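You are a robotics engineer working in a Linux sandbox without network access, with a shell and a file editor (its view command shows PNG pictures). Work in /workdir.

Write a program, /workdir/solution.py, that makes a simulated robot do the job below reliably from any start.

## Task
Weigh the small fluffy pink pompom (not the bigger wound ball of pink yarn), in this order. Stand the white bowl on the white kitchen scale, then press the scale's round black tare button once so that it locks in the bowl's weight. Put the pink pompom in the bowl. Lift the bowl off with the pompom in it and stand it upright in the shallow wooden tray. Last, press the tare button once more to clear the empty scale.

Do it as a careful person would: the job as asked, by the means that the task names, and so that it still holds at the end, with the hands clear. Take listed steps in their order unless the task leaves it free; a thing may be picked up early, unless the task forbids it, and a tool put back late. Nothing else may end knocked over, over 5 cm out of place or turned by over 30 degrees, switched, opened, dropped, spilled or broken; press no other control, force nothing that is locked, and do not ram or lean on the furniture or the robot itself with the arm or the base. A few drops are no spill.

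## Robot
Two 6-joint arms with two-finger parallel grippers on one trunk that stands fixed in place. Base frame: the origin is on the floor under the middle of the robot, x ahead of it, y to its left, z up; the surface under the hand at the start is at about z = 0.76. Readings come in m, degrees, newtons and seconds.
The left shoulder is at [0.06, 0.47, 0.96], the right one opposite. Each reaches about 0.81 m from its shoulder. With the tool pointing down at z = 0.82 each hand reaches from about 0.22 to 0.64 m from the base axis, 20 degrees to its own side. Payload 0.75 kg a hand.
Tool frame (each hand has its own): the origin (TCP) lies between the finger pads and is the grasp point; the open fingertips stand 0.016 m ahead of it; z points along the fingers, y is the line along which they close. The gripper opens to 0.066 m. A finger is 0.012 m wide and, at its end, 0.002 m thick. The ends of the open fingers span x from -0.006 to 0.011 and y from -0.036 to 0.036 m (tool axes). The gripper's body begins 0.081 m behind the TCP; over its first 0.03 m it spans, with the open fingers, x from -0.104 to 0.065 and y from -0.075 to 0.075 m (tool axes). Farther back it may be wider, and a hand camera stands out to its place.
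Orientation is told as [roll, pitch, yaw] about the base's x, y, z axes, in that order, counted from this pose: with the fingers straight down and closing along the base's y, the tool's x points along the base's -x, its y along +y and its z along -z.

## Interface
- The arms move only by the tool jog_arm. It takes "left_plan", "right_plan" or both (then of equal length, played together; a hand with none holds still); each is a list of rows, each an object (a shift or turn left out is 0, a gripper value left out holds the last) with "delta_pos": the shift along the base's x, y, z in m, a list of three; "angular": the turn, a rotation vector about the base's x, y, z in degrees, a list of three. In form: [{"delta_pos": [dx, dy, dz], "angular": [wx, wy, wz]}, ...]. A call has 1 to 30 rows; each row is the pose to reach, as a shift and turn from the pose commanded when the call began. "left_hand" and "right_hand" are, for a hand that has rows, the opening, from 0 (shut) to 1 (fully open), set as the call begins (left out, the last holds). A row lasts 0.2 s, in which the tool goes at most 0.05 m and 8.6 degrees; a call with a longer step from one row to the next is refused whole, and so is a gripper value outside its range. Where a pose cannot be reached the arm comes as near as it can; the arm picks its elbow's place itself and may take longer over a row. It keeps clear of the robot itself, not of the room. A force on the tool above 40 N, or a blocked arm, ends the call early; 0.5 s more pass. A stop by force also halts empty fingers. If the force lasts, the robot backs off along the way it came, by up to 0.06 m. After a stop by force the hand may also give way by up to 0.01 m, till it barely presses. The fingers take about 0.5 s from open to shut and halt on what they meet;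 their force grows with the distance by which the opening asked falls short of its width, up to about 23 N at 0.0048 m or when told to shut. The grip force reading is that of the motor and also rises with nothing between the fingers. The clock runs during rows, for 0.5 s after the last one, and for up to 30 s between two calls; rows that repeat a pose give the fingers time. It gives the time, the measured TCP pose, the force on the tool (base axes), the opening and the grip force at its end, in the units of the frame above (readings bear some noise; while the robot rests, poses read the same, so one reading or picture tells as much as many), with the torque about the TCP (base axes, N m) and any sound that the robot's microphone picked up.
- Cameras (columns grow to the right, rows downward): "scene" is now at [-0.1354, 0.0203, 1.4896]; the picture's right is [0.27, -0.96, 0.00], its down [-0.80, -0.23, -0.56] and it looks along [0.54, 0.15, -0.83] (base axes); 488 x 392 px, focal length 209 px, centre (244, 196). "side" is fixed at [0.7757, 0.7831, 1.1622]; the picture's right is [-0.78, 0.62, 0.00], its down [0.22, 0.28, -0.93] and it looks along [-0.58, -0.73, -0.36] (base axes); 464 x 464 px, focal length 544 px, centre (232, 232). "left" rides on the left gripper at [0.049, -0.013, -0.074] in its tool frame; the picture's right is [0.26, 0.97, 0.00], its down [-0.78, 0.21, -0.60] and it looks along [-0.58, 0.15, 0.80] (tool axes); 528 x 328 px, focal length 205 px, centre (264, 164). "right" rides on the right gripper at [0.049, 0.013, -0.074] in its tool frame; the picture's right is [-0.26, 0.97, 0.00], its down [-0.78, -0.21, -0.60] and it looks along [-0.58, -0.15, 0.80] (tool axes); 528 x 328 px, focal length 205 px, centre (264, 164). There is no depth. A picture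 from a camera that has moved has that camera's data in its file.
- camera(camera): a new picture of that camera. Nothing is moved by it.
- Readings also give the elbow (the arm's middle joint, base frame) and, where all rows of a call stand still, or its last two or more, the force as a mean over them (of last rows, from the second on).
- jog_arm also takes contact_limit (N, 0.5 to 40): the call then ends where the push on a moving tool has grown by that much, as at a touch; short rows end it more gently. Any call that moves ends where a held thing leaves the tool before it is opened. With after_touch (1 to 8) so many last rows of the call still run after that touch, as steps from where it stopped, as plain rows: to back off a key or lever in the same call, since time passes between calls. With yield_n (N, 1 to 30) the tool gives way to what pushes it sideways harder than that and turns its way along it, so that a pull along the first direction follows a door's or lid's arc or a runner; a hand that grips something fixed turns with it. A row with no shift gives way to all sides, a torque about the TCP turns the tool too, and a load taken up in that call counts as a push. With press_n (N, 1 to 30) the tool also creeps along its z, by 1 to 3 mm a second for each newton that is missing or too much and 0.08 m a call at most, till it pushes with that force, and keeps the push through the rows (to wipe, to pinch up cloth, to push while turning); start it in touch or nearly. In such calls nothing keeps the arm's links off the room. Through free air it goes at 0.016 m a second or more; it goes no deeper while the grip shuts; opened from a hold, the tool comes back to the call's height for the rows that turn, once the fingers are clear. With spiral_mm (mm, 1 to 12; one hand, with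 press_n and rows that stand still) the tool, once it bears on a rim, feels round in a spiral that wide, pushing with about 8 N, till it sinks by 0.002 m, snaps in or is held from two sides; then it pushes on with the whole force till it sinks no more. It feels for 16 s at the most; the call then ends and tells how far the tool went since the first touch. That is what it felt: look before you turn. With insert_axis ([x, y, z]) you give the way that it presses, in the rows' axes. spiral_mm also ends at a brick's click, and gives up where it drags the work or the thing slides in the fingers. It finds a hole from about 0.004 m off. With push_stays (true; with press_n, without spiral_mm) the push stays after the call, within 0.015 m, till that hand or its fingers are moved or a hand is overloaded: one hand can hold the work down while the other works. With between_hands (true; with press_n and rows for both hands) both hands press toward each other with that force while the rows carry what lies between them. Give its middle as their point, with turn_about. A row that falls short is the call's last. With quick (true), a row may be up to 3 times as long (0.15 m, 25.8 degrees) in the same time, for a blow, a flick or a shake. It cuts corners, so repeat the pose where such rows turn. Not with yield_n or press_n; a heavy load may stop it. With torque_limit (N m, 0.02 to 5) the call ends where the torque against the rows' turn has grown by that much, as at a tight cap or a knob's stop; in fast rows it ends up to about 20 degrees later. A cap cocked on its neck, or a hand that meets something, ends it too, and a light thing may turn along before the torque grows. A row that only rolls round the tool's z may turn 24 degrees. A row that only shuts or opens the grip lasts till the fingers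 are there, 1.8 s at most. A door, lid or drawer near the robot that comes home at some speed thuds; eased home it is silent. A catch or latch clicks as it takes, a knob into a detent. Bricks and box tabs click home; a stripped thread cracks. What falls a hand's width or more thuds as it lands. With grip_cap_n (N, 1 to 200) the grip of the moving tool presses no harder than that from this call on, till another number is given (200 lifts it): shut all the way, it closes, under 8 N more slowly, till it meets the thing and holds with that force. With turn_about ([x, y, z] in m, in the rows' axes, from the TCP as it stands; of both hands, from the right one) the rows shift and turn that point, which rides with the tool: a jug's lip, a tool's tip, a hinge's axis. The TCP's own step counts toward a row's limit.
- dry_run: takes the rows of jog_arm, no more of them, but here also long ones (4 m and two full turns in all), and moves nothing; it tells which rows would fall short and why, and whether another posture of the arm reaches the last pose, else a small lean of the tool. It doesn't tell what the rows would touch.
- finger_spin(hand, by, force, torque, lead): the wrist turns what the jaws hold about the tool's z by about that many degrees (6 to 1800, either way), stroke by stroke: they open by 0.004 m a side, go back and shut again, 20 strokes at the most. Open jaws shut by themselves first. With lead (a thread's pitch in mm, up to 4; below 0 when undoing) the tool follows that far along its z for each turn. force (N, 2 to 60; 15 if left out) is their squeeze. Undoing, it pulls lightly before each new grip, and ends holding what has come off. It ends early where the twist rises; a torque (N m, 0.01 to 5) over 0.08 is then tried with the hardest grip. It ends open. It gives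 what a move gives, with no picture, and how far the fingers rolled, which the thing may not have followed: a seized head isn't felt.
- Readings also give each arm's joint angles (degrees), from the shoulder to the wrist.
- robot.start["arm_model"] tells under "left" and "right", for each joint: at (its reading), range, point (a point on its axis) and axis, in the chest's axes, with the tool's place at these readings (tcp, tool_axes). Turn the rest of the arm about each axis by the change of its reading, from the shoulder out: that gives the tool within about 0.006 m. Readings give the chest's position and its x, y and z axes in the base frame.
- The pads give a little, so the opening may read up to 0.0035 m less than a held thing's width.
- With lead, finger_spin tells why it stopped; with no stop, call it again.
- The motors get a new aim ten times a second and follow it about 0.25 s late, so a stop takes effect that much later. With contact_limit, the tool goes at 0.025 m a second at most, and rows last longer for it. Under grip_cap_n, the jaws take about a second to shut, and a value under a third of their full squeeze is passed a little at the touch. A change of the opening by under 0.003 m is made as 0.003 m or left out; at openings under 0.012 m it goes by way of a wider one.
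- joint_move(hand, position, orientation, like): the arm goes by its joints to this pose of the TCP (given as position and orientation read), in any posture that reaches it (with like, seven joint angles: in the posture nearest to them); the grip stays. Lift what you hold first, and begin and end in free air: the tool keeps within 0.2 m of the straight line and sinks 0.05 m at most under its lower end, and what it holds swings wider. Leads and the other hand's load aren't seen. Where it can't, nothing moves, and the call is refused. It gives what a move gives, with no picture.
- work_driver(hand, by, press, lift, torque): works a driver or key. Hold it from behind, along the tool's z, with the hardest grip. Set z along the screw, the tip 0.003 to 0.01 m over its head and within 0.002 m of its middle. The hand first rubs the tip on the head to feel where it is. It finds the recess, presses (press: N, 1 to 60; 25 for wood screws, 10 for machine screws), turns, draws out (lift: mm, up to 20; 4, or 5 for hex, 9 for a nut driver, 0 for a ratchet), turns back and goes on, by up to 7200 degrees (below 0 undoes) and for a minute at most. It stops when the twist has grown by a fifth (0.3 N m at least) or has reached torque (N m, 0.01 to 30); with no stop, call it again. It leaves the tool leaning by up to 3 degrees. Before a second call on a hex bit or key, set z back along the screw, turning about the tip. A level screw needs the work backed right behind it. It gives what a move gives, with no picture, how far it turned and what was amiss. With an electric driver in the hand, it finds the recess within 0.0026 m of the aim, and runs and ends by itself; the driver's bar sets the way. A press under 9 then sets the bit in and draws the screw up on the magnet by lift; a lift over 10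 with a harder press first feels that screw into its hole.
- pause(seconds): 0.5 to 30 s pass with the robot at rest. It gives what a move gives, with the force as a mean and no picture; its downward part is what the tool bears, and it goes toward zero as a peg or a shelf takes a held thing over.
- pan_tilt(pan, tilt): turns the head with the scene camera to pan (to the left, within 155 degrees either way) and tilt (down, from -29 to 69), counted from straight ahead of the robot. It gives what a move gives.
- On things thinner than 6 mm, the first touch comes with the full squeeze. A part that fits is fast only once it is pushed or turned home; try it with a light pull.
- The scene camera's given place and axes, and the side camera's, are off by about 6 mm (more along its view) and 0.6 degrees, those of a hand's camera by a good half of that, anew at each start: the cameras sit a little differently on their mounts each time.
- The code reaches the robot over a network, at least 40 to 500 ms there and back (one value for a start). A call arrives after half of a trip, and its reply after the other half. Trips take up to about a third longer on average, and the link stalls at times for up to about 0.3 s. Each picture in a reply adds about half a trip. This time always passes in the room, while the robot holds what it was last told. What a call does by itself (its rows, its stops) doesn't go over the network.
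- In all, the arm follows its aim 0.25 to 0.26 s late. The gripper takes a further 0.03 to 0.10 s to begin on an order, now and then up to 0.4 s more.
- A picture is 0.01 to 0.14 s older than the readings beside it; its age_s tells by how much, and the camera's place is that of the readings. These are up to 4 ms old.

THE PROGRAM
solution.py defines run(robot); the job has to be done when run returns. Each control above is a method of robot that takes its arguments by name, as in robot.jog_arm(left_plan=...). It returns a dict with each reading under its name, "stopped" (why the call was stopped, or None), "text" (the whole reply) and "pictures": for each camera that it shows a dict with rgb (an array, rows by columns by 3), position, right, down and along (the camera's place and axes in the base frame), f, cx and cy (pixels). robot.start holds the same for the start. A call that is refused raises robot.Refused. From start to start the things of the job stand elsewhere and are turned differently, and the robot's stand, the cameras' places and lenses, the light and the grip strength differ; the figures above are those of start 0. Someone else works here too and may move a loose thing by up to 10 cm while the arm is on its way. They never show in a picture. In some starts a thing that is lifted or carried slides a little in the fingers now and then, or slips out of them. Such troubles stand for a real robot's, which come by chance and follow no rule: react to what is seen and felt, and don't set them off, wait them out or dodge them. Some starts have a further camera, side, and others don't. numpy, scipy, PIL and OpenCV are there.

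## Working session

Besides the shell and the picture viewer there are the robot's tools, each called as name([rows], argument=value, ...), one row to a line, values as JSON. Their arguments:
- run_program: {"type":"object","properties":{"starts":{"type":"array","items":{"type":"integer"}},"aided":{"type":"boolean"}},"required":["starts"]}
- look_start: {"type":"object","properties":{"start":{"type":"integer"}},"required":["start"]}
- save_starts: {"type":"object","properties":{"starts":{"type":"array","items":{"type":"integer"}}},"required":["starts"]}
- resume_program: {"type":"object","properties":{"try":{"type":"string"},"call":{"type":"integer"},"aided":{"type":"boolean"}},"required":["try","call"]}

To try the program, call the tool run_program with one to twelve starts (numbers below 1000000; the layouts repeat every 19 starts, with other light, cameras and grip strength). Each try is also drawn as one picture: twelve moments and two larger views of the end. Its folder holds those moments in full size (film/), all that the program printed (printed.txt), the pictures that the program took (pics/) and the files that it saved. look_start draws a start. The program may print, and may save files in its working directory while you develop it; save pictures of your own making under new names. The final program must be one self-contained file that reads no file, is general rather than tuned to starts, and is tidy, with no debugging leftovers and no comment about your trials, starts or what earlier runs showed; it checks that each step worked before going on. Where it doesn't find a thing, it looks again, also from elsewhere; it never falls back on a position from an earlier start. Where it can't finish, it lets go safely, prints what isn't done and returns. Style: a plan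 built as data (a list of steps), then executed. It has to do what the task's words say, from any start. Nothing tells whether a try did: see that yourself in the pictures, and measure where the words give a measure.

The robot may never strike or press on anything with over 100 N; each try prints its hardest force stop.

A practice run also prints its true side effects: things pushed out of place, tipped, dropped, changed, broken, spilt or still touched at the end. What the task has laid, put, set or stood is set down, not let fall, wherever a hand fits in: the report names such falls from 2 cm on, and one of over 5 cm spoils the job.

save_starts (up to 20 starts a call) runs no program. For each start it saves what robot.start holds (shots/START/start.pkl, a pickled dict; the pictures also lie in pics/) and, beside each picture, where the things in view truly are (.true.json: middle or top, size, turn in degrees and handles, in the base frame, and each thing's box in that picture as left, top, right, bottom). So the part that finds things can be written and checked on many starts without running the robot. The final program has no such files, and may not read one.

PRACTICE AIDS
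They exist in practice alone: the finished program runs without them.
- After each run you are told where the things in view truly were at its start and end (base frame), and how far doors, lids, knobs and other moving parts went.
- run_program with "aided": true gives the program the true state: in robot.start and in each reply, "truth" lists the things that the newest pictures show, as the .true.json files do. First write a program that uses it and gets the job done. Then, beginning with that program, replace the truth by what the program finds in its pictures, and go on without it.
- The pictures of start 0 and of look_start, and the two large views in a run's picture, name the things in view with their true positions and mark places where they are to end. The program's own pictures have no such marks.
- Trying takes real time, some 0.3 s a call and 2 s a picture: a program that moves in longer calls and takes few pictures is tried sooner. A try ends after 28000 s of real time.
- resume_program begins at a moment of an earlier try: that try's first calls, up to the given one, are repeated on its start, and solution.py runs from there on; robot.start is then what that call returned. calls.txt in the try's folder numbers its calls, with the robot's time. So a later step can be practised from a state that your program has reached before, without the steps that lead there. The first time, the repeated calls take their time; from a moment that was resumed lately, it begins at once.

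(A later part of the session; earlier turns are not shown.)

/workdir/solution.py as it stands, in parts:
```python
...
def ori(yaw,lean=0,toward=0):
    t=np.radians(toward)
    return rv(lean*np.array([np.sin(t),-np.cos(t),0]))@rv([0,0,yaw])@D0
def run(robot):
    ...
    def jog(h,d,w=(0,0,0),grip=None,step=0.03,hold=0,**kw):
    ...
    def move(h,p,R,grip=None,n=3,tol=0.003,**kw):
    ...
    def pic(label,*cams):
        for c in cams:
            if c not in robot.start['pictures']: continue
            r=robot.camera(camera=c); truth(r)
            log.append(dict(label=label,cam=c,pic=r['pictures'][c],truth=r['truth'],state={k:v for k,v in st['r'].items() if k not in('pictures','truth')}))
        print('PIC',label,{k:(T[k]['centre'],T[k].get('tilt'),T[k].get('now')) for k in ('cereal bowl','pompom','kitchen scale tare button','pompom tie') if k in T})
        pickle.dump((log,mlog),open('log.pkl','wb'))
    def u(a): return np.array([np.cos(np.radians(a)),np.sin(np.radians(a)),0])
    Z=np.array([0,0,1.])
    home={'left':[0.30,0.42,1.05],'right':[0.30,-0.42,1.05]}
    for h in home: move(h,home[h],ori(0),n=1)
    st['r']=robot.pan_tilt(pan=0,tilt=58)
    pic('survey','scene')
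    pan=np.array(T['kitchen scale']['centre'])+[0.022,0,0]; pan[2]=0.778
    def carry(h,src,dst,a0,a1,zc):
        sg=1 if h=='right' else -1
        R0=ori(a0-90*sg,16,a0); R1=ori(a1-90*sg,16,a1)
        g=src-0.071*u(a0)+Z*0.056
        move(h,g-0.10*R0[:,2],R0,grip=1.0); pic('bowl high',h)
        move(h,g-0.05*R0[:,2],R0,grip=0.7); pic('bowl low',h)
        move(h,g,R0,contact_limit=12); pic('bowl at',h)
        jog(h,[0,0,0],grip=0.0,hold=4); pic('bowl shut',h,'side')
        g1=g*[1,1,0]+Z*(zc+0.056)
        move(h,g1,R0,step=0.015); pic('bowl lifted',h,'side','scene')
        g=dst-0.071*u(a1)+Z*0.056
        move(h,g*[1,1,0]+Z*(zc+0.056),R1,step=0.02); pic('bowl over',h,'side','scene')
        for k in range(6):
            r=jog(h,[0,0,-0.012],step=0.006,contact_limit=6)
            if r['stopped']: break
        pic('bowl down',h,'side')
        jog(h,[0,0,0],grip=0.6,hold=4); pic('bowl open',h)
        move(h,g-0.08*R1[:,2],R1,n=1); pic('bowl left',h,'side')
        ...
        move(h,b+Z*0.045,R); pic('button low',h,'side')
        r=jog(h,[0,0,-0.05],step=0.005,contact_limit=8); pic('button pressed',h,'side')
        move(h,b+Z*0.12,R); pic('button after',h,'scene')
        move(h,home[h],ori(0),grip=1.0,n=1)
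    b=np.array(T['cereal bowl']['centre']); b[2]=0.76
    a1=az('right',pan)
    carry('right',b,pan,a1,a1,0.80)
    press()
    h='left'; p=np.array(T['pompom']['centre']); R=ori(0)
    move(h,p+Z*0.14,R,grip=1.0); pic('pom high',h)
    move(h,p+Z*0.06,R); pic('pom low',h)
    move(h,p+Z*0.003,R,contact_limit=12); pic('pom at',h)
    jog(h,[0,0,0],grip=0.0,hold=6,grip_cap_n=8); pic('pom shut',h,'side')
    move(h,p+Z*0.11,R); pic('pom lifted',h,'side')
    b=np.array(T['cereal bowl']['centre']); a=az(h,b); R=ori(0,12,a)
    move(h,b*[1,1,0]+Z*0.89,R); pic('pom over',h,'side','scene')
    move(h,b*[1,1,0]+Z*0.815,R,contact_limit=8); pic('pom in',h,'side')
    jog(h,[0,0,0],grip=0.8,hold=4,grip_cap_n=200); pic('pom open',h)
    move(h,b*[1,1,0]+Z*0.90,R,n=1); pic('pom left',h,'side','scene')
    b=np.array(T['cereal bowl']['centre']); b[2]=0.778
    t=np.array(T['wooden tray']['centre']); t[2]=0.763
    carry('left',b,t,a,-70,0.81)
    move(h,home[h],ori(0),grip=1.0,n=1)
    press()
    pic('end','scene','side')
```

View /workdir/dev/m2.png

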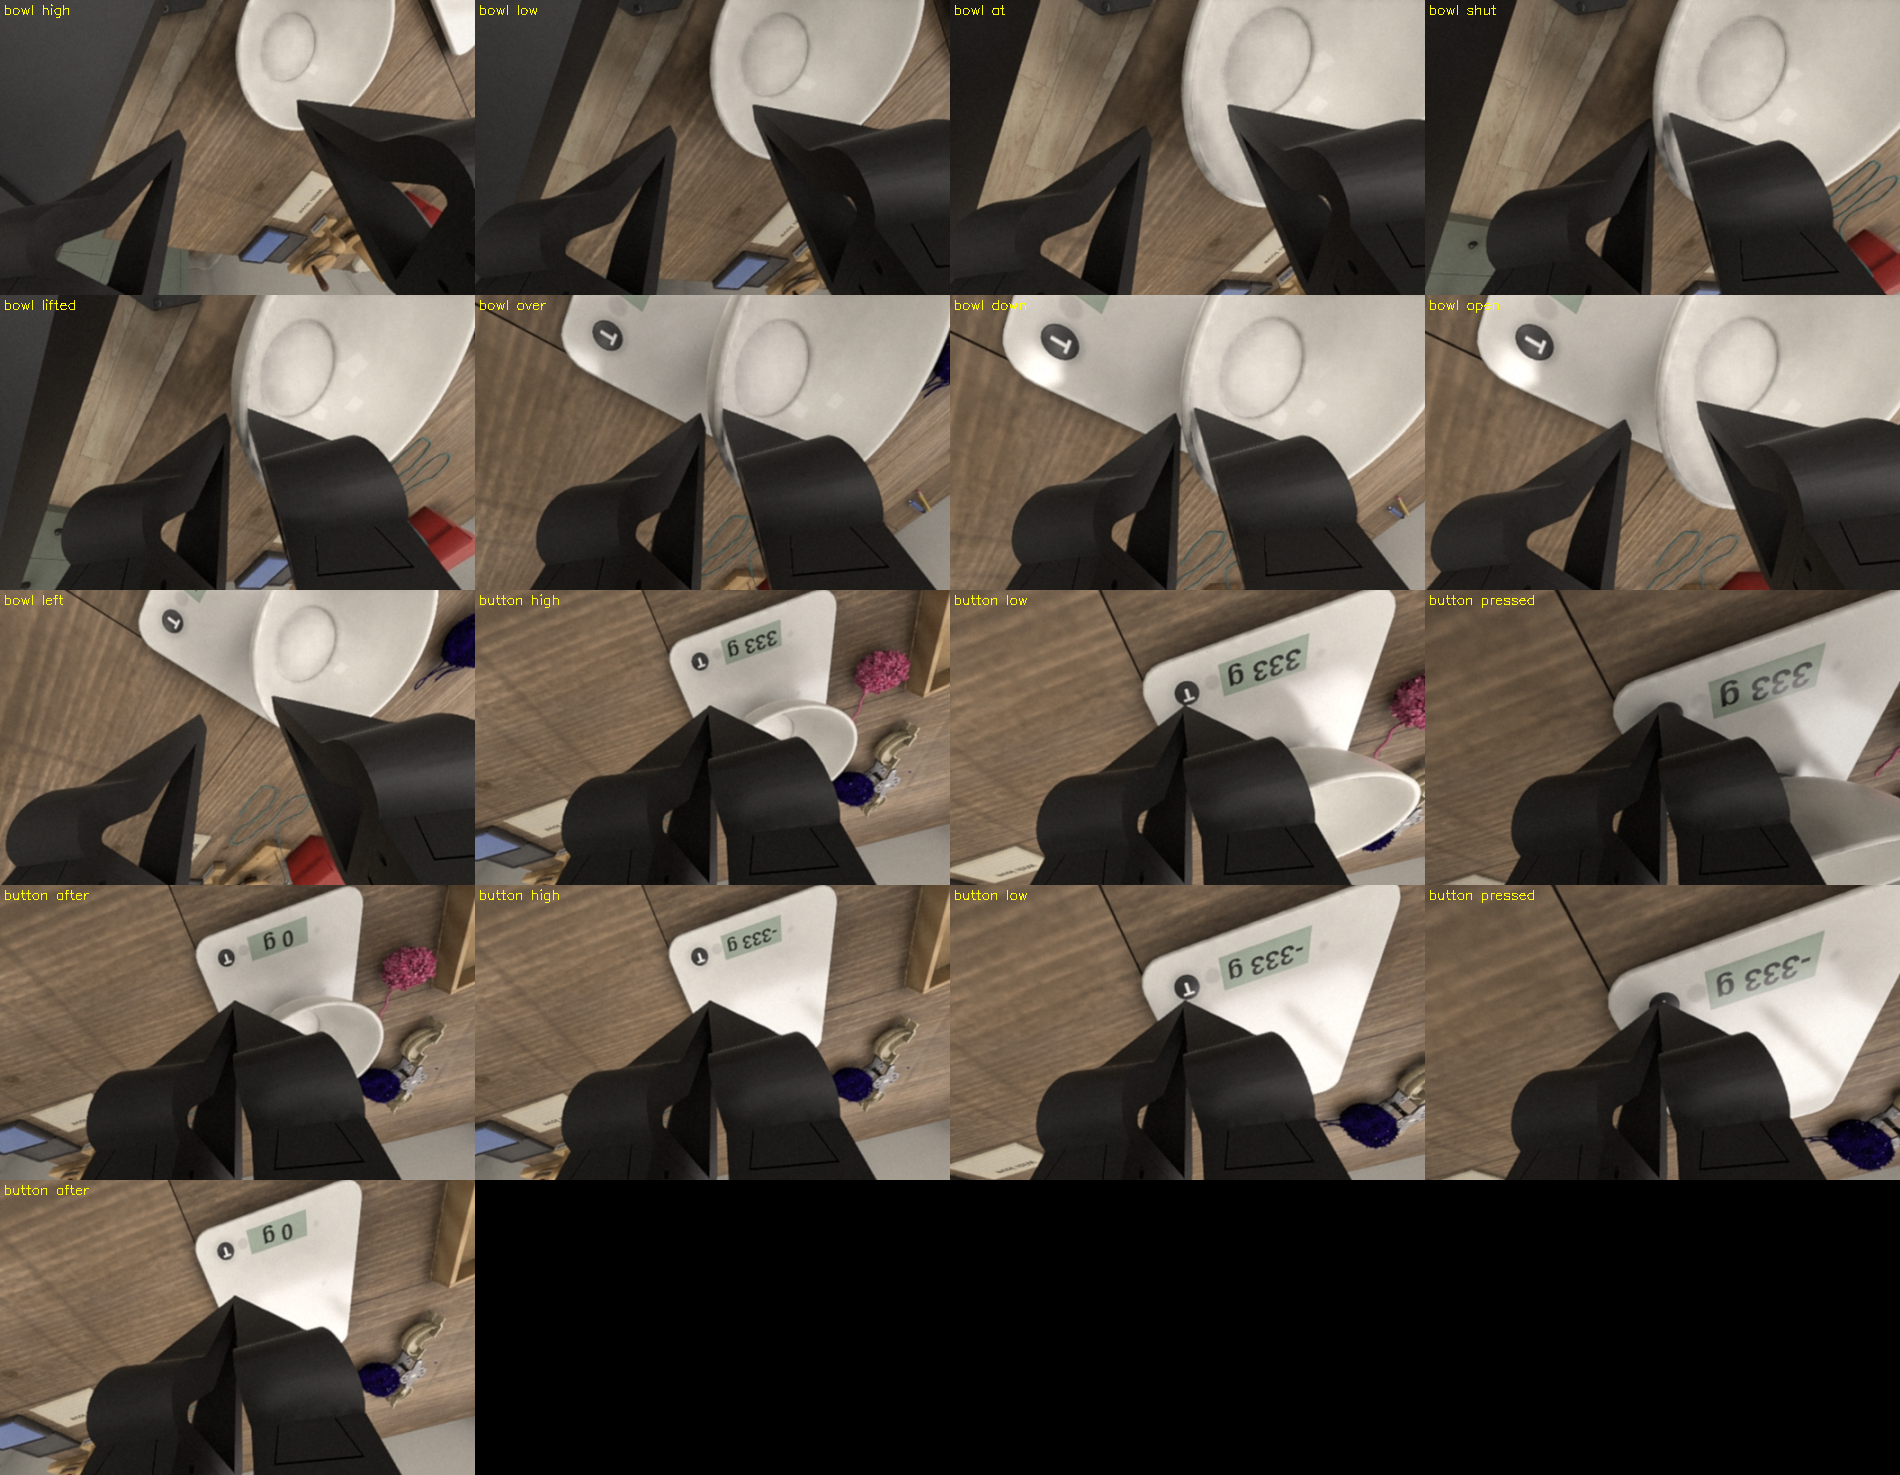

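View /workdir/dev/m1.png

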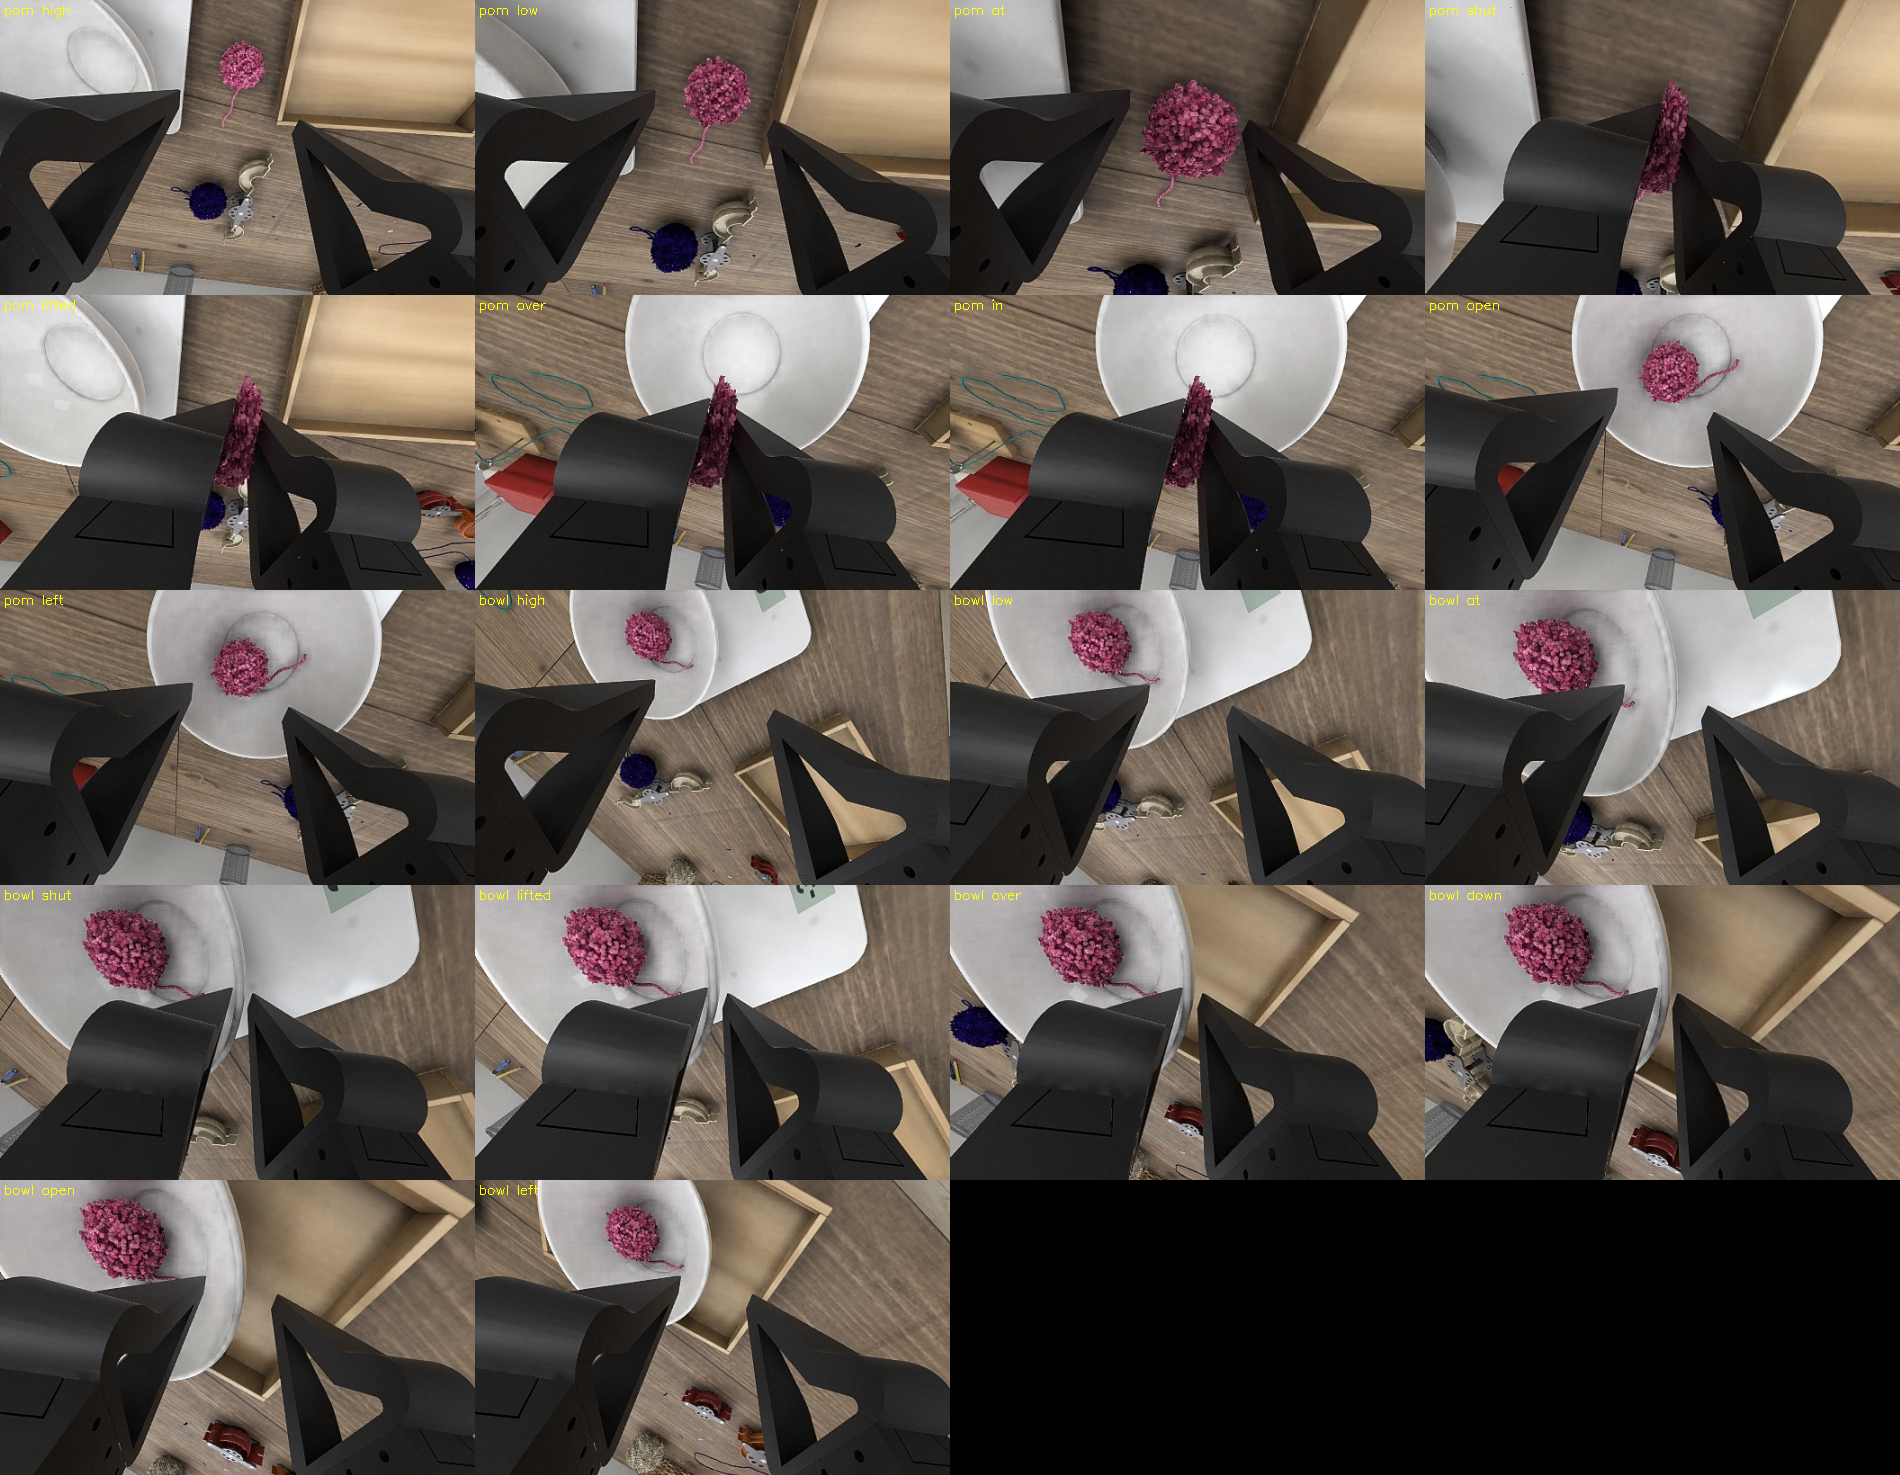

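```bash
cd /workdir; python3 - <<'E'
s=open('solution.py').read()
s=s.replace("            if c not in robot.start['pictures']: continue","            if c=='side': continue")
s=s.replace("""        g=src-0.071*u(a0)+Z*0.056
        move(h,g-0.10*R0[:,2],R0,grip=1.0); pic('bowl high',h)
        move(h,g-0.05*R0[:,2],R0,grip=0.7); pic('bowl low',h)
""","""        G=lambda: np.array([*T['cereal bowl']['centre'][:2],src[2]])-0.070*u(a0)+Z*0.051
        move(h,G()-0.11*R0[:,2],R0,grip=1.0,n=2); pic('bowl high',h)
        move(h,G()-0.055*R0[:,2],R0,grip=0.7); pic('bowl low',h)
        g=G()
""")
s=s.replace("ori(a0-90*sg,16,a0); R1=ori(a1-90*sg,16,a1)","ori(a0-90*sg,19,a0); R1=ori(a1-90*sg,19,a1)")
s=s.replace("zc+0.056","zc+0.051").replace("g=dst-0.071*u(a1)+Z*0.056","g=dst-0.070*u(a1)+Z*0.051")
s=s.replace("""        for k in range(6):
            r=jog(h,[0,0,-0.012],step=0.006,contact_limit=6)
            if r['stopped']: break
""","""        for k in range(6):
            z=st['r'][h+'_position'][2]
            r=jog(h,[0,0,-0.03],step=0.005,contact_limit=6)
            if r['stopped'] and z-r[h+'_position'][2]<0.002 and k: break
""")
s=s.replace("""    move(h,p+Z*0.06,R); pic('pom low',h)
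""","""    p=np.array(T['pompom']['centre'])
    move(h,p+Z*0.06,R); pic('pom low',h)
    p=np.array(T['pompom']['centre'])
""")
s=s.replace("grip_cap_n=8","grip_cap_n=5")
s=s.replace("move(h,b*[1,1,0]+Z*0.815,R,contact_limit=8)","move(h,b*[1,1,0]+Z*0.86,R,n=1); move(h,b*[1,1,0]+Z*0.815,R,contact_limit=12)")
s=s.replace("for h in home: move(h,home[h],ori(0),n=1)","for h in home: move(h,home[h],ori(0),n=1)\n    pic('home','left','right')")
s=s.replace("print('PIC',label,{k:(T[k]['centre'],T[k].get('tilt'),T[k].get('now')) for k in ('cereal bowl','pompom','kitchen scale tare button','pompom tie') if k in T})","print('PIC',label,[(T[k]['centre'],T[k].get('tilt')) for k in ('cereal bowl','pompom','wooden tray','kitchen scale') if k in T])")
s=s.replace("        pickle.dump((log,mlog),open('log.pkl','wb'))\n","")
s=s.replace("    pic('end','scene','side')\n","    pic('end','scene','side')\n    pickle.dump((log,mlog),open('log.pkl','wb'))\n    print('.'*3000)\n")
open('solution.py','w').write(s)
E
cp solution.py dev/aided1.py
```

```text
(no output)
```

run_program(starts=[1,2,4,5,8,9,14,16], aided=true)

```text
start 1: the program ran to its end; ended at 131 s after 115 calls; force stops 0; side effects: none; picture: runs/004_start1/film.png
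truly, at the start (base frame, m): cereal bowl middle [0.477, -0.179, 0.794], turned -10.0 degrees; kitchen scale pan top [0.448, 0.05, 0.778], turned -90.0 degrees; kitchen scale tare button middle [0.344, -0.005, 0.779], slid to -0.0 (shut 0.0, open 0.002); pompom middle [0.424, 0.197, 0.78]; bowl top [0.477, -0.179, 0.768], turned -10.0 degrees; wooden tray top [0.363, 0.422, 0.763], turned 172.0 degrees; kitchen scale middle [0.43, 0.05, 0.769], turned -90.0 degrees; pompom tie middle [0.479, 0.197, 0.764]; wooden tray middle [0.363, 0.422, 0.775], turned 172.0 degrees; cream second upper arch middle [0.589, 0.26, 0.781], turned to 168.0 degrees (shut 0.0, open 180.0); cream second lower arch middle [0.589, 0.26, 0.772], turned to 168.0 degrees (shut 0.0, open 180.0)
truly, at the end (base frame, m): cereal bowl middle [0.36, 0.422, 0.798], turned -26.0 degrees; kitchen scale pan top [0.448, 0.05, 0.778], turned -90.0 degrees; kitchen scale tare button middle [0.344, -0.006, 0.779], slid to -0.0 (shut 0.0, open 0.002); pompom middle [0.362, 0.418, 0.792]; bowl top [0.36, 0.422, 0.772], turned -26.0 degrees; wooden tray top [0.363, 0.422, 0.763], turned 172.0 degrees; pompom tie middle [0.386, 0.415, 0.781]; wooden tray middle [0.363, 0.422, 0.775], turned 172.0 degrees; index card middle [0.525, -0.355, 0.761], turned -87.0 degrees; pompom maker half middle [0.55, 0.56, 0.785], turned -78.0 degrees; red first upper arch middle [0.544, 0.555, 0.782], turned to 0.0 degrees (shut 0.0, open 180.0); red first lower arch middle [0.544, 0.555, 0.771], turned to 0.0 degrees (shut 0.0, open 180.0); red second upper arch middle [0.556, 0.565, 0.782], turned to -0.0 degrees (shut 0.0, open 180.0); ink pad middle [0.565, -0.5, 0.768], turned -90.0 degrees; pompom maker middle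 [0.55, 0.56, 0.768], turned -78.0 degrees; cream second upper arch middle [0.589, 0.26, 0.781], turned to 168.0 degrees (shut 0.0, open 180.0)
truly, parts that move: kitchen scale tare button slides from 0 (shut) to 2 (open) mm: -0 at the start, -0 to -0 on the way, -0 at the end; cream second upper arch turns from 0 (shut) to 180 (open) degrees: 168 at the start, 168 to 168 on the way, 168 at the end; cream second lower arch turns from 0 (shut) to 180 (open) degrees: 168 at the start, 168 to 168 on the way, 168 at the end; red first upper arch turns from 0 (shut) to 180 (open) degrees: 0 at the start, 0 to 0 on the way, 0 at the end; red first lower arch turns from 0 (shut) to 180 (open) degrees: 0 at the start, 0 to 0 on the way, 0 at the end; red second upper arch turns from 0 (shut) to 180 (open) degrees: -0 at the start, -0 to -0 on the way, -0 at the end; yarn winder spindle turns from 0 (shut) to 360 (open) degrees: 0 at the start, 0 to 0 on the way, 0 at the end; cream first upper arch turns from 0 (shut) to 180 (open) degrees: 172 at the start, 172 to 172 on the way, 172 at the end
..........................................................................................................................................................................................................................................................................................................................................................................................................................................................................................................................................................................................................................................................................................................................................................................................................................................................................................................................................................................................................................................................................................................................................................................................................................................................................................................................................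.........................................................................................................................................................................................................................................................................................................................................................................................................................................................................................................................................................................................................................................................................................................................................................................................................................................................................................................................................................................................................................................................................................................................................................................................................................................................

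start 2: the program ran to its end; ended at 147 s after 121 calls; force stops 0; side effects: bowl was dragged, not carried; picture: runs/004_start2/film.png
truly, at the start (base frame, m): cereal bowl middle [0.385, -0.282, 0.794], turned 103.0 degrees; kitchen scale pan top [0.448, 0.0, 0.778], turned -90.0 degrees; kitchen scale tare button middle [0.344, -0.055, 0.779], slid to -0.0 (shut 0.0, open 0.002); pompom middle [0.424, 0.147, 0.78]; bowl top [0.385, -0.282, 0.768], turned 103.0 degrees; wooden tray top [0.343, 0.344, 0.763], turned -84.0 degrees; kitchen scale middle [0.43, 0.0, 0.769], turned -90.0 degrees; pompom tie middle [0.479, 0.147, 0.764]; wooden tray middle [0.343, 0.344, 0.775], turned -84.0 degrees; cream second upper arch middle [0.589, 0.21, 0.781], turned to 168.0 degrees (shut 0.0, open 180.0); cream second lower arch middle [0.589, 0.21, 0.772], turned to 168.0 degrees (shut 0.0, open 180.0); pompom middle [0.659, 0.148, 0.786]; pompom hanging loop middle [0.675, 0.099, 0.765]; pompom maker half middle [0.672, 0.214, 0.785], turned 1.0 degrees; pompom maker middle [0.672, 0.214, 0.768], turned 1.0 degrees
truly, at the end (base frame, m): cereal bowl middle [0.403, -0.2, 0.794], turned 102.0 degrees; kitchen scale pan top [0.448, 0.0, 0.778], turned -90.0 degrees; kitchen scale tare button middle [0.344, -0.055, 0.779], slid to -0.0 (shut 0.0, open 0.002); pompom middle [0.42, -0.047, 0.797]; bowl top [0.403, -0.2, 0.768], turned 102.0 degrees; wooden tray top [0.343, 0.344, 0.763], turned -84.0 degrees; wooden tray middle [0.343, 0.344, 0.775], turned -84.0 degrees; pompom maker half middle [0.55, 0.51, 0.785], turned -78.0 degrees; red first upper arch middle [0.544, 0.505, 0.782], turned to 0.0 degrees (shut 0.0, open 180.0); index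 card middle [0.525, -0.405, 0.761], turned -87.0 degrees; red first lower arch middle [0.544, 0.505, 0.771], turned to 0.0 degrees (shut 0.0, open 180.0); red second upper arch middle [0.556, 0.515, 0.782], turned to -0.0 degrees (shut 0.0, open 180.0); pompom maker middle [0.55, 0.51, 0.768], turned -78.0 degrees; ink pad middle [0.565, -0.55, 0.768], turned -90.0 degrees; rubber stamp middle [0.63, -0.445, 0.798], turned -84.0 degrees; orange first upper arch middle [0.549, 0.654, 0.781], turned to 0.0 degrees (shut 0.0, open 180.0)
truly, parts that move: kitchen scale tare button slides from 0 (shut) to 2 (open) mm: -0 at the start, -0 to 2 on the way, -0 at the end; cream second upper arch turns from 0 (shut) to 180 (open) degrees: 168 at the start, 168 to 168 on the way, 168 at the end; cream second lower arch turns from 0 (shut) to 180 (open) degrees: 168 at the start, 168 to 168 on the way, 168 at the end; red first upper arch turns from 0 (shut) to 180 (open) degrees: 0 at the start, 0 to 0 on the way, 0 at the end; red first lower arch turns from 0 (shut) to 180 (open) degrees: 0 at the start, 0 to 0 on the way, 0 at the end; red second upper arch turns from 0 (shut) to 180 (open) degrees: -0 at the start, -0 to -0 on the way, -0 at the end; orange first upper arch turns from 0 (shut) to 180 (open) degrees: 0 at the start, 0 to 0 on the way, 0 at the end; cream first upper arch turns from 0 (shut) to 180 (open) degrees: 172 at the start, 172 to 172 on the way, 172 at the end
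................................................................................................................................................................................................................................................................................................................................................................................................................................................................................................................................................................................................................................................................................................................................................................................................................................................................................................................................................................................................................................................................................................................................................................................................................................................................................................................................................................................................................................................................................................................................................................................................................................................................................................................................................................................................................................................................................................................................................................................................................................................................................................................................................................................................................................................................................................................................................................................................................................................................................................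...................................................................................................

start 4: the program ran to its end; ended at 131 s after 117 calls; force stops 0; side effects: none; picture: runs/004_start4/film.png
truly, at the start (base frame, m): cereal bowl middle [0.389, -0.167, 0.794], turned 104.0 degrees; kitchen scale pan top [0.448, 0.05, 0.778], turned -90.0 degrees; kitchen scale tare button middle [0.344, -0.005, 0.779], slid to -0.0 (shut 0.0, open 0.002); pompom middle [0.424, 0.197, 0.78]; bowl top [0.389, -0.167, 0.768], turned 104.0 degrees; wooden tray top [0.39, 0.425, 0.763], turned 75.0 degrees; pompom tie middle [0.479, 0.197, 0.764]; kitchen scale middle [0.43, 0.05, 0.769], turned -90.0 degrees; cream second upper arch middle [0.589, 0.26, 0.781], turned to 168.0 degrees (shut 0.0, open 180.0); cream second lower arch middle [0.589, 0.26, 0.772], turned to 168.0 degrees (shut 0.0, open 180.0); wooden tray middle [0.39, 0.425, 0.775], turned 75.0 degrees; pompom middle [0.659, 0.198, 0.786]; pompom maker half middle [0.672, 0.264, 0.785], turned 1.0 degrees; pompom hanging loop middle [0.675, 0.149, 0.765]; pompom maker middle [0.672, 0.264, 0.768], turned 1.0 degrees; loose yarn middle [0.657, -0.221, 0.773]
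truly, at the end (base frame, m): cereal bowl middle [0.388, 0.426, 0.798], turned 83.0 degrees; kitchen scale pan top [0.448, 0.05, 0.778], turned -90.0 degrees; kitchen scale tare button middle [0.344, -0.005, 0.779], slid to -0.0 (shut 0.0, open 0.002); pompom middle [0.397, 0.438, 0.792]; bowl top [0.388, 0.426, 0.772], turned 83.0 degrees; wooden tray top [0.39, 0.425, 0.763], turned 75.0 degrees; pompom tie middle [0.395, 0.411, 0.776]; wooden tray middle [0.39, 0.425, 0.775], turned 75.0 degrees; pompom maker half middle [0.55, 0.56, 0.785], turned -78.0 degrees; red first upper arch middle [0.544, 0.555, 0.782], turned to 0.0 degrees (shut 0.0, open 180.0); index card middle [0.525, -0.355, 0.761], turned -87.0 degrees; red first lower arch middle [0.544, 0.555, 0.771], turned to 0.0 degrees (shut 0.0, open 180.0); red second upper arch middle [0.556, 0.565, 0.782], turned to -0.0 degrees (shut 0.0, open 180.0); ink pad middle [0.565, -0.5, 0.768], turned -90.0 degrees; pompom maker middle [0.55, 0.56, 0.768], turned -78.0 degrees; cream second upper arch middle [0.589, 0.26, 0.781], turned to 168.0 degrees (shut 0.0, open 180.0)
truly, parts that move: kitchen scale tare button slides from 0 (shut) to 2 (open) mm: -0 at the start, -0 to 1.9 on the way, -0 at the end; cream second upper arch turns from 0 (shut) to 180 (open) degrees: 168 at the start, 168 to 168 on the way, 168 at the end; cream second lower arch turns from 0 (shut) to 180 (open) degrees: 168 at the start, 168 to 168 on the way, 168 at the end; red first upper arch turns from 0 (shut) to 180 (open) degrees: 0 at the start, 0 to 0 on the way, 0 at the end; red first lower arch turns from 0 (shut) to 180 (open) degrees: 0 at the start, 0 to 0 on the way, 0 at the end; cream first upper arch turns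 from 0 (shut) to 180 (open) degrees: 172 at the start, 172 to 172 on the way, 172 at the end; cream first lower arch turns from 0 (shut) to 180 (open) degrees: 172 at the start, 172 to 172 on the way, 172 at the end; orange first upper arch turns from 0 (shut) to 180 (open) degrees: 0 at the start, 0 to 0 on the way, 0 at the end
...................................................................................................................................................................................................................................................................................................................................................................................................................................................................................................................................................................................................................................................................................................................................................................................................................................................................................................................................................................................................................................................................................................................................................................................................................................................................................................................................................................................................................................................................................................................................................................................................................................................................................................................................................................................................................................................................................................................................................................................................................................................................................................................................................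................................................................................................................................................................................................................................................................................................................................................................................................................................................

start 5: the program ran to its end; ended at 142 s after 114 calls; force stops 0; side effects: none; picture: runs/004_start5/film.png
truly, at the start (base frame, m): cereal bowl middle [0.311, -0.22, 0.794], turned 98.0 degrees; kitchen scale pan top [0.448, 0.0, 0.778], turned -90.0 degrees; kitchen scale tare button middle [0.344, -0.055, 0.779], slid to -0.0 (shut 0.0, open 0.002); pompom middle [0.424, 0.147, 0.78]; bowl top [0.311, -0.22, 0.768], turned 98.0 degrees; wooden tray top [0.343, 0.36, 0.763], turned 162.0 degrees; kitchen scale middle [0.43, 0.0, 0.769], turned -90.0 degrees; pompom tie middle [0.479, 0.147, 0.764]; wooden tray middle [0.343, 0.36, 0.775], turned 162.0 degrees; cream second upper arch middle [0.589, 0.21, 0.781], turned to 168.0 degrees (shut 0.0, open 180.0); cream second lower arch middle [0.589, 0.21, 0.772], turned to 168.0 degrees (shut 0.0, open 180.0); pompom middle [0.659, 0.148, 0.786]; pompom maker half middle [0.672, 0.214, 0.785], turned 1.0 degrees; pompom hanging loop middle [0.675, 0.099, 0.765]; index card middle [0.525, -0.405, 0.761], turned -87.0 degrees; pompom maker middle [0.672, 0.214, 0.768], turned 1.0 degrees
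truly, at the end (base frame, m): cereal bowl middle [0.34, 0.366, 0.798], turned 74.0 degrees; kitchen scale pan top [0.448, 0.0, 0.778], turned -90.0 degrees; kitchen scale tare button middle [0.344, -0.055, 0.779], slid to -0.0 (shut 0.0, open 0.002); pompom middle [0.34, 0.358, 0.791]; bowl top [0.34, 0.366, 0.772], turned 74.0 degrees; wooden tray top [0.343, 0.36, 0.763], turned 162.0 degrees; pompom tie middle [0.356, 0.374, 0.778]; wooden tray middle [0.343, 0.36, 0.775], turned 162.0 degrees; pompom maker half middle [0.55, 0.51, 0.785], turned -78.0 degrees; red first upper arch middle [0.544, 0.505, 0.782], turned to 0.0 degrees (shut 0.0, open 180.0); red first lower arch middle [0.544, 0.505, 0.771], turned to 0.0 degrees (shut 0.0, open 180.0); index card middle [0.525, -0.405, 0.761], turned -87.0 degrees; pompom maker middle [0.55, 0.51, 0.768], turned -78.0 degrees; ink pad middle [0.565, -0.55, 0.768], turned -90.0 degrees; orange first upper arch middle [0.549, 0.654, 0.781], turned to 0.0 degrees (shut 0.0, open 180.0); rubber stamp middle [0.63, -0.445, 0.798], turned -84.0 degrees
truly, parts that move: kitchen scale tare button slides from 0 (shut) to 2 (open) mm: -0 at the start, -0 to 2 on the way, -0 at the end; cream second upper arch turns from 0 (shut) to 180 (open) degrees: 168 at the start, 168 to 168 on the way, 168 at the end; cream second lower arch turns from 0 (shut) to 180 (open) degrees: 168 at the start, 168 to 168 on the way, 168 at the end; red first upper arch turns from 0 (shut) to 180 (open) degrees: 0 at the start, 0 to 0 on the way, 0 at the end; red first lower arch turns from 0 (shut) to 180 (open) degrees: 0 at the start, 0 to 0 on the way, 0 at the end; orange first upper arch turns from 0 (shut) to 180 (open) degrees: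 0 at the start, 0 to 0 on the way, 0 at the end; orange first lower arch turns from 0 (shut) to 180 (open) degrees: 0 at the start, 0 to 0 on the way, 0 at the end; cream first upper arch turns from 0 (shut) to 180 (open) degrees: 172 at the start, 172 to 172 on the way, 172 at the end
................................................................................................................................................................................................................................................................................................................................................................................................................................................................................................................................................................................................................................................................................................................................................................................................................................................................................................................................................................................................................................................................................................................................................................................................................................................................................................................................................................................................................................................................................................................................................................................................................................................................................................................................................................................................................................................................................................................................................................................................................................................................................................................................................................................................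...................................................................................................................................................................................................................................................................................................................................................................................................

start 8: the program ran to its end; ended at 123 s after 117 calls; force stops 0; side effects: none; picture: runs/004_start8/film.png
truly, at the start (base frame, m): cereal bowl middle [0.345, -0.308, 0.794], turned -34.0 degrees; kitchen scale pan top [0.448, 0.0, 0.778], turned -90.0 degrees; kitchen scale tare button middle [0.344, -0.055, 0.779], slid to -0.0 (shut 0.0, open 0.002); pompom middle [0.424, 0.147, 0.78]; bowl top [0.345, -0.308, 0.768], turned -34.0 degrees; wooden tray top [0.381, 0.36, 0.763], turned -71.0 degrees; kitchen scale middle [0.43, 0.0, 0.769], turned -90.0 degrees; pompom tie middle [0.479, 0.147, 0.764]; cream second upper arch middle [0.589, 0.21, 0.781], turned to 168.0 degrees (shut 0.0, open 180.0); cream second lower arch middle [0.589, 0.21, 0.772], turned to 168.0 degrees (shut 0.0, open 180.0); wooden tray middle [0.381, 0.36, 0.775], turned -71.0 degrees; index card middle [0.525, -0.405, 0.761], turned -87.0 degrees; pompom middle [0.659, 0.148, 0.786]; pompom maker half middle [0.672, 0.214, 0.785], turned 1.0 degrees; pompom hanging loop middle [0.675, 0.099, 0.765]; loose yarn middle [0.657, -0.271, 0.773]
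truly, at the end (base frame, m): cereal bowl middle [0.366, 0.355, 0.798], turned -38.0 degrees; kitchen scale pan top [0.448, -0.001, 0.778], turned -89.0 degrees; kitchen scale tare button middle [0.345, -0.058, 0.779], slid to -0.0 (shut 0.0, open 0.002); pompom middle [0.366, 0.357, 0.792]; bowl top [0.366, 0.355, 0.772], turned -38.0 degrees; wooden tray top [0.381, 0.36, 0.763], turned -71.0 degrees; pompom tie middle [0.394, 0.363, 0.781]; wooden tray middle [0.381, 0.36, 0.775], turned -71.0 degrees; pompom maker half middle [0.55, 0.51, 0.785], turned -78.0 degrees; red first upper arch middle [0.544, 0.505, 0.782], turned to 0.0 degrees (shut 0.0, open 180.0); index card middle [0.525, -0.405, 0.761], turned -87.0 degrees; red first lower arch middle [0.544, 0.505, 0.771], turned to 0.0 degrees (shut 0.0, open 180.0); red second upper arch middle [0.556, 0.515, 0.782], turned to -0.0 degrees (shut 0.0, open 180.0); red second lower arch middle [0.556, 0.515, 0.771], turned to -0.0 degrees (shut 0.0, open 180.0); pompom maker middle [0.55, 0.51, 0.768], turned -78.0 degrees; ink pad middle [0.565, -0.55, 0.768], turned -90.0 degrees
truly, parts that move: kitchen scale tare button slides from 0 (shut) to 2 (open) mm: -0 at the start, -0 to -0 on the way, -0 at the end; cream second upper arch turns from 0 (shut) to 180 (open) degrees: 168 at the start, 168 to 168 on the way, 168 at the end; cream second lower arch turns from 0 (shut) to 180 (open) degrees: 168 at the start, 168 to 168 on the way, 168 at the end; red first upper arch turns from 0 (shut) to 180 (open) degrees: 0 at the start, 0 to 0 on the way, 0 at the end; red first lower arch turns from 0 (shut) to 180 (open) degrees: 0 at the start, 0 to 0 on the way, 0 at the end; orange first upper arch turns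 from 0 (shut) to 180 (open) degrees: 0 at the start, 0 to 0 on the way, 0 at the end; yarn winder spindle turns from 0 (shut) to 360 (open) degrees: 0 at the start, 0 to 0 on the way, 0 at the end; cream first upper arch turns from 0 (shut) to 180 (open) degrees: 172 at the start, 172 to 172 on the way, 172 at the end
...............................................................................................................................................................................................................................................................................................................................................................................................................................................................................................................................................................................................................................................................................................................................................................................................................................................................................................................................................................................................................................................................................................................................................................................................................................................................................................................................................................................................................................................................................................................................................................................................................................................................................................................................................................................................................................................................................................................................................................................................................................................................................................................................................................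....................................................................................................................................................................................................................................................................................................................................................................................................................................

start 9: the program ran to its end; ended at 121 s after 115 calls; force stops 0; side effects: none; picture: runs/004_start9/film.png
truly, at the start (base frame, m): cereal bowl middle [0.303, -0.265, 0.794], turned 167.0 degrees; kitchen scale pan top [0.448, 0.0, 0.778], turned -90.0 degrees; kitchen scale tare button middle [0.344, -0.055, 0.779], slid to -0.0 (shut 0.0, open 0.002); pompom middle [0.424, 0.147, 0.78]; bowl top [0.303, -0.265, 0.768], turned 167.0 degrees; wooden tray top [0.309, 0.255, 0.763], turned -92.0 degrees; index card middle [0.525, -0.405, 0.761], turned -87.0 degrees; kitchen scale middle [0.43, 0.0, 0.769], turned -90.0 degrees; wooden tray middle [0.309, 0.255, 0.775], turned -92.0 degrees; loose yarn middle [0.657, -0.271, 0.773]; pompom tie middle [0.479, 0.147, 0.764]; rubber stamp middle [0.63, -0.445, 0.798], turned -84.0 degrees; ink pad middle [0.565, -0.55, 0.768], turned -90.0 degrees; yarn winder spindle middle [0.725, -0.435, 0.83], turned to 0.0 degrees (shut 0.0, open 360.0); cream second upper arch middle [0.589, 0.21, 0.781], turned to 168.0 degrees (shut 0.0, open 180.0); cream second lower arch middle [0.589, 0.21, 0.772], turned to 168.0 degrees (shut 0.0, open 180.0)
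truly, at the end (base frame, m): cereal bowl middle [0.304, 0.255, 0.798], turned 146.0 degrees; kitchen scale pan top [0.448, 0.0, 0.778], turned -90.0 degrees; kitchen scale tare button middle [0.344, -0.055, 0.779], slid to -0.0 (shut 0.0, open 0.002); pompom middle [0.309, 0.263, 0.793]; bowl top [0.304, 0.255, 0.772], turned 146.0 degrees; wooden tray top [0.309, 0.255, 0.763], turned -92.0 degrees; pompom tie middle [0.307, 0.254, 0.777]; wooden tray middle [0.309, 0.255, 0.775], turned -92.0 degrees; pompom maker half middle [0.55, 0.51, 0.785], turned -78.0 degrees; red first upper arch middle [0.544, 0.505, 0.782], turned to 0.0 degrees (shut 0.0, open 180.0); index card middle [0.525, -0.405, 0.761], turned -87.0 degrees; red first lower arch middle [0.544, 0.505, 0.771], turned to 0.0 degrees (shut 0.0, open 180.0); red second upper arch middle [0.556, 0.515, 0.782], turned to -0.0 degrees (shut 0.0, open 180.0); red second lower arch middle [0.556, 0.515, 0.771], turned to -0.0 degrees (shut 0.0, open 180.0); pompom maker middle [0.55, 0.51, 0.768], turned -78.0 degrees; ink pad middle [0.565, -0.55, 0.768], turned -90.0 degrees
truly, parts that move: kitchen scale tare button slides from 0 (shut) to 2 (open) mm: -0 at the start, -0 to 2 on the way, -0 at the end; yarn winder spindle turns from 0 (shut) to 360 (open) degrees: 0 at the start, 0 to 0 on the way, 0 at the end; cream second upper arch turns from 0 (shut) to 180 (open) degrees: 168 at the start, 168 to 168 on the way, 168 at the end; cream second lower arch turns from 0 (shut) to 180 (open) degrees: 168 at the start, 168 to 168 on the way, 168 at the end; red first upper arch turns from 0 (shut) to 180 (open) degrees: 0 at the start, 0 to 0 on the way, 0 at the end; red first lower arch turns from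 0 (shut) to 180 (open) degrees: 0 at the start, 0 to 0 on the way, 0 at the end; orange first upper arch turns from 0 (shut) to 180 (open) degrees: 0 at the start, 0 to 0 on the way, 0 at the end; orange first lower arch turns from 0 (shut) to 180 (open) degrees: 0 at the start, 0 to 0 on the way, 0 at the end
.......................................................................................................................................................................................................................................................................................................................................................................................................................................................................................................................................................................................................................................................................................................................................................................................................................................................................................................................................................................................................................................................................................................................................................................................................................................................................................................................................................................................................................................................................................................................................................................................................................................................................................................................................................................................................................................................................................................................................................................................................................................................................................................................................................................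............................................................................................................................................................................................................................................................................................................................................................................................................................

start 14: the program ran to its end; ended at 140 s after 114 calls; force stops 0; side effects: none; picture: runs/004_start14/film.png
truly, at the start (base frame, m): cereal bowl middle [0.383, -0.323, 0.794], turned -91.0 degrees; kitchen scale pan top [0.448, 0.0, 0.778], turned -90.0 degrees; kitchen scale tare button middle [0.344, -0.055, 0.779], slid to -0.0 (shut 0.0, open 0.002); pompom middle [0.424, 0.147, 0.78]; bowl top [0.383, -0.323, 0.768], turned -91.0 degrees; wooden tray top [0.322, 0.384, 0.763], turned -89.0 degrees; kitchen scale middle [0.43, 0.0, 0.769], turned -90.0 degrees; pompom tie middle [0.479, 0.147, 0.764]; cream second upper arch middle [0.589, 0.21, 0.781], turned to 168.0 degrees (shut 0.0, open 180.0); cream second lower arch middle [0.589, 0.21, 0.772], turned to 168.0 degrees (shut 0.0, open 180.0); wooden tray middle [0.322, 0.384, 0.775], turned -89.0 degrees; index card middle [0.525, -0.405, 0.761], turned -87.0 degrees; pompom middle [0.659, 0.148, 0.786]; pompom hanging loop middle [0.675, 0.099, 0.765]; pompom maker half middle [0.672, 0.214, 0.785], turned 1.0 degrees; loose yarn middle [0.657, -0.271, 0.773]
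truly, at the end (base frame, m): cereal bowl middle [0.313, 0.388, 0.798], turned -101.0 degrees; kitchen scale pan top [0.448, 0.0, 0.778], turned -90.0 degrees; kitchen scale tare button middle [0.344, -0.055, 0.779], slid to -0.0 (shut 0.0, open 0.002); pompom middle [0.322, 0.394, 0.792]; bowl top [0.313, 0.388, 0.772], turned -101.0 degrees; wooden tray top [0.322, 0.384, 0.763], turned -89.0 degrees; pompom tie middle [0.317, 0.381, 0.776]; wooden tray middle [0.322, 0.384, 0.775], turned -89.0 degrees; pompom maker half middle [0.55, 0.51, 0.785], turned -78.0 degrees; red first upper arch middle [0.544, 0.505, 0.782], turned to 0.0 degrees (shut 0.0, open 180.0); index card middle [0.525, -0.405, 0.761], turned -87.0 degrees; red first lower arch middle [0.544, 0.505, 0.771], turned to 0.0 degrees (shut 0.0, open 180.0); pompom maker middle [0.55, 0.51, 0.768], turned -78.0 degrees; ink pad middle [0.565, -0.55, 0.768], turned -90.0 degrees; rubber stamp middle [0.63, -0.445, 0.798], turned -84.0 degrees; orange first upper arch middle [0.549, 0.654, 0.781], turned to 0.0 degrees (shut 0.0, open 180.0)
truly, parts that move: kitchen scale tare button slides from 0 (shut) to 2 (open) mm: -0 at the start, -0 to 2 on the way, -0 at the end; cream second upper arch turns from 0 (shut) to 180 (open) degrees: 168 at the start, 168 to 168 on the way, 168 at the end; cream second lower arch turns from 0 (shut) to 180 (open) degrees: 168 at the start, 168 to 168 on the way, 168 at the end; red first upper arch turns from 0 (shut) to 180 (open) degrees: 0 at the start, 0 to 0 on the way, 0 at the end; red first lower arch turns from 0 (shut) to 180 (open) degrees: 0 at the start, 0 to 0 on the way, 0 at the end; orange first upper arch turns from 0 (shut) to 180 (open)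 degrees: 0 at the start, 0 to 0 on the way, 0 at the end; yarn winder spindle turns from 0 (shut) to 360 (open) degrees: 0 at the start, 0 to 0 on the way, 0 at the end; orange first lower arch turns from 0 (shut) to 180 (open) degrees: 0 at the start, 0 to 0 on the way, 0 at the end
..................................................................................................................................................................................................................................................................................................................................................................................................................................................................................................................................................................................................................................................................................................................................................................................................................................................................................................................................................................................................................................................................................................................................................................................................................................................................................................................................................................................................................................................................................................................................................................................................................................................................................................................................................................................................................................................................................................................................................................................................................................................................................................................................................................................................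.................................................................................................................................................................................................................................................................................................................................................................................................

start 16: the program ran to its end; ended at 119 s after 113 calls; force stops 0; side effects: none; picture: runs/004_start16/film.png
truly, at the start (base frame, m): cereal bowl middle [0.345, -0.24, 0.794], turned 60.0 degrees; kitchen scale pan top [0.448, 0.0, 0.778], turned -90.0 degrees; kitchen scale tare button middle [0.344, -0.055, 0.779], slid to -0.0 (shut 0.0, open 0.002); pompom middle [0.424, 0.147, 0.78]; bowl top [0.345, -0.24, 0.768], turned 60.0 degrees; wooden tray top [0.295, 0.258, 0.763], turned -80.0 degrees; kitchen scale middle [0.43, 0.0, 0.769], turned -90.0 degrees; wooden tray middle [0.295, 0.258, 0.775], turned -80.0 degrees; pompom tie middle [0.479, 0.147, 0.764]; index card middle [0.525, -0.405, 0.761], turned -87.0 degrees; loose yarn middle [0.657, -0.271, 0.773]
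truly, at the end (base frame, m): cereal bowl middle [0.295, 0.253, 0.798], turned 31.0 degrees; kitchen scale pan top [0.448, 0.0, 0.778], turned -90.0 degrees; kitchen scale tare button middle [0.344, -0.055, 0.779], slid to -0.0 (shut 0.0, open 0.002); pompom middle [0.291, 0.243, 0.792]; bowl top [0.295, 0.253, 0.772], turned 31.0 degrees; wooden tray top [0.295, 0.258, 0.763], turned -80.0 degrees; pompom tie middle [0.315, 0.266, 0.78]; wooden tray middle [0.295, 0.258, 0.775], turned -80.0 degrees; pompom maker half middle [0.55, 0.51, 0.785], turned -78.0 degrees; red first upper arch middle [0.544, 0.505, 0.782], turned to 0.0 degrees (shut 0.0, open 180.0); index card middle [0.525, -0.405, 0.761], turned -87.0 degrees; red first lower arch middle [0.544, 0.505, 0.771], turned to 0.0 degrees (shut 0.0, open 180.0); red second lower arch middle [0.556, 0.515, 0.771], turned to -0.0 degrees (shut 0.0, open 180.0); pompom maker middle [0.55, 0.51, 0.768], turned -78.0 degrees; ink pad middle [0.565, -0.55, 0.768], turned -90.0 degrees; rubber stamp middle [0.63, -0.445, 0.798], turned -84.0 degrees
truly, parts that move: kitchen scale tare button slides from 0 (shut) to 2 (open) mm: -0 at the start, -0 to 2 on the way, -0 at the end; red first upper arch turns from 0 (shut) to 180 (open) degrees: 0 at the start, 0 to 0 on the way, 0 at the end; red first lower arch turns from 0 (shut) to 180 (open) degrees: 0 at the start, 0 to 0 on the way, 0 at the end; orange first upper arch turns from 0 (shut) to 180 (open) degrees: 0 at the start, 0 to 0 on the way, 0 at the end; cream second upper arch turns from 0 (shut) to 180 (open) degrees: 168 at the start, 168 to 168 on the way, 168 at the end; cream second lower arch turns from 0 (shut) to 180 (open) degrees: 168 at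 the start, 168 to 168 on the way, 168 at the end; cream first upper arch turns from 0 (shut) to 180 (open) degrees: 172 at the start, 172 to 172 on the way, 172 at the end; cream first lower arch turns from 0 (shut) to 180 (open) degrees: 172 at the start, 172 to 172 on the way, 172 at the end
........................................................................................................................................................................................................................................................................................................................................................................................................................................................................................................................................................................................................................................................................................................................................................................................................................................................................................................................................................................................................................................................................................................................................................................................................................................................................................................................................................................................................................................................................................................................................................................................................................................................................................................................................................................................................................................................................................................................................................................................................................................................................................................................................................................................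...........................................................................................................................................................................................................................................................................................................................................................................................................
```

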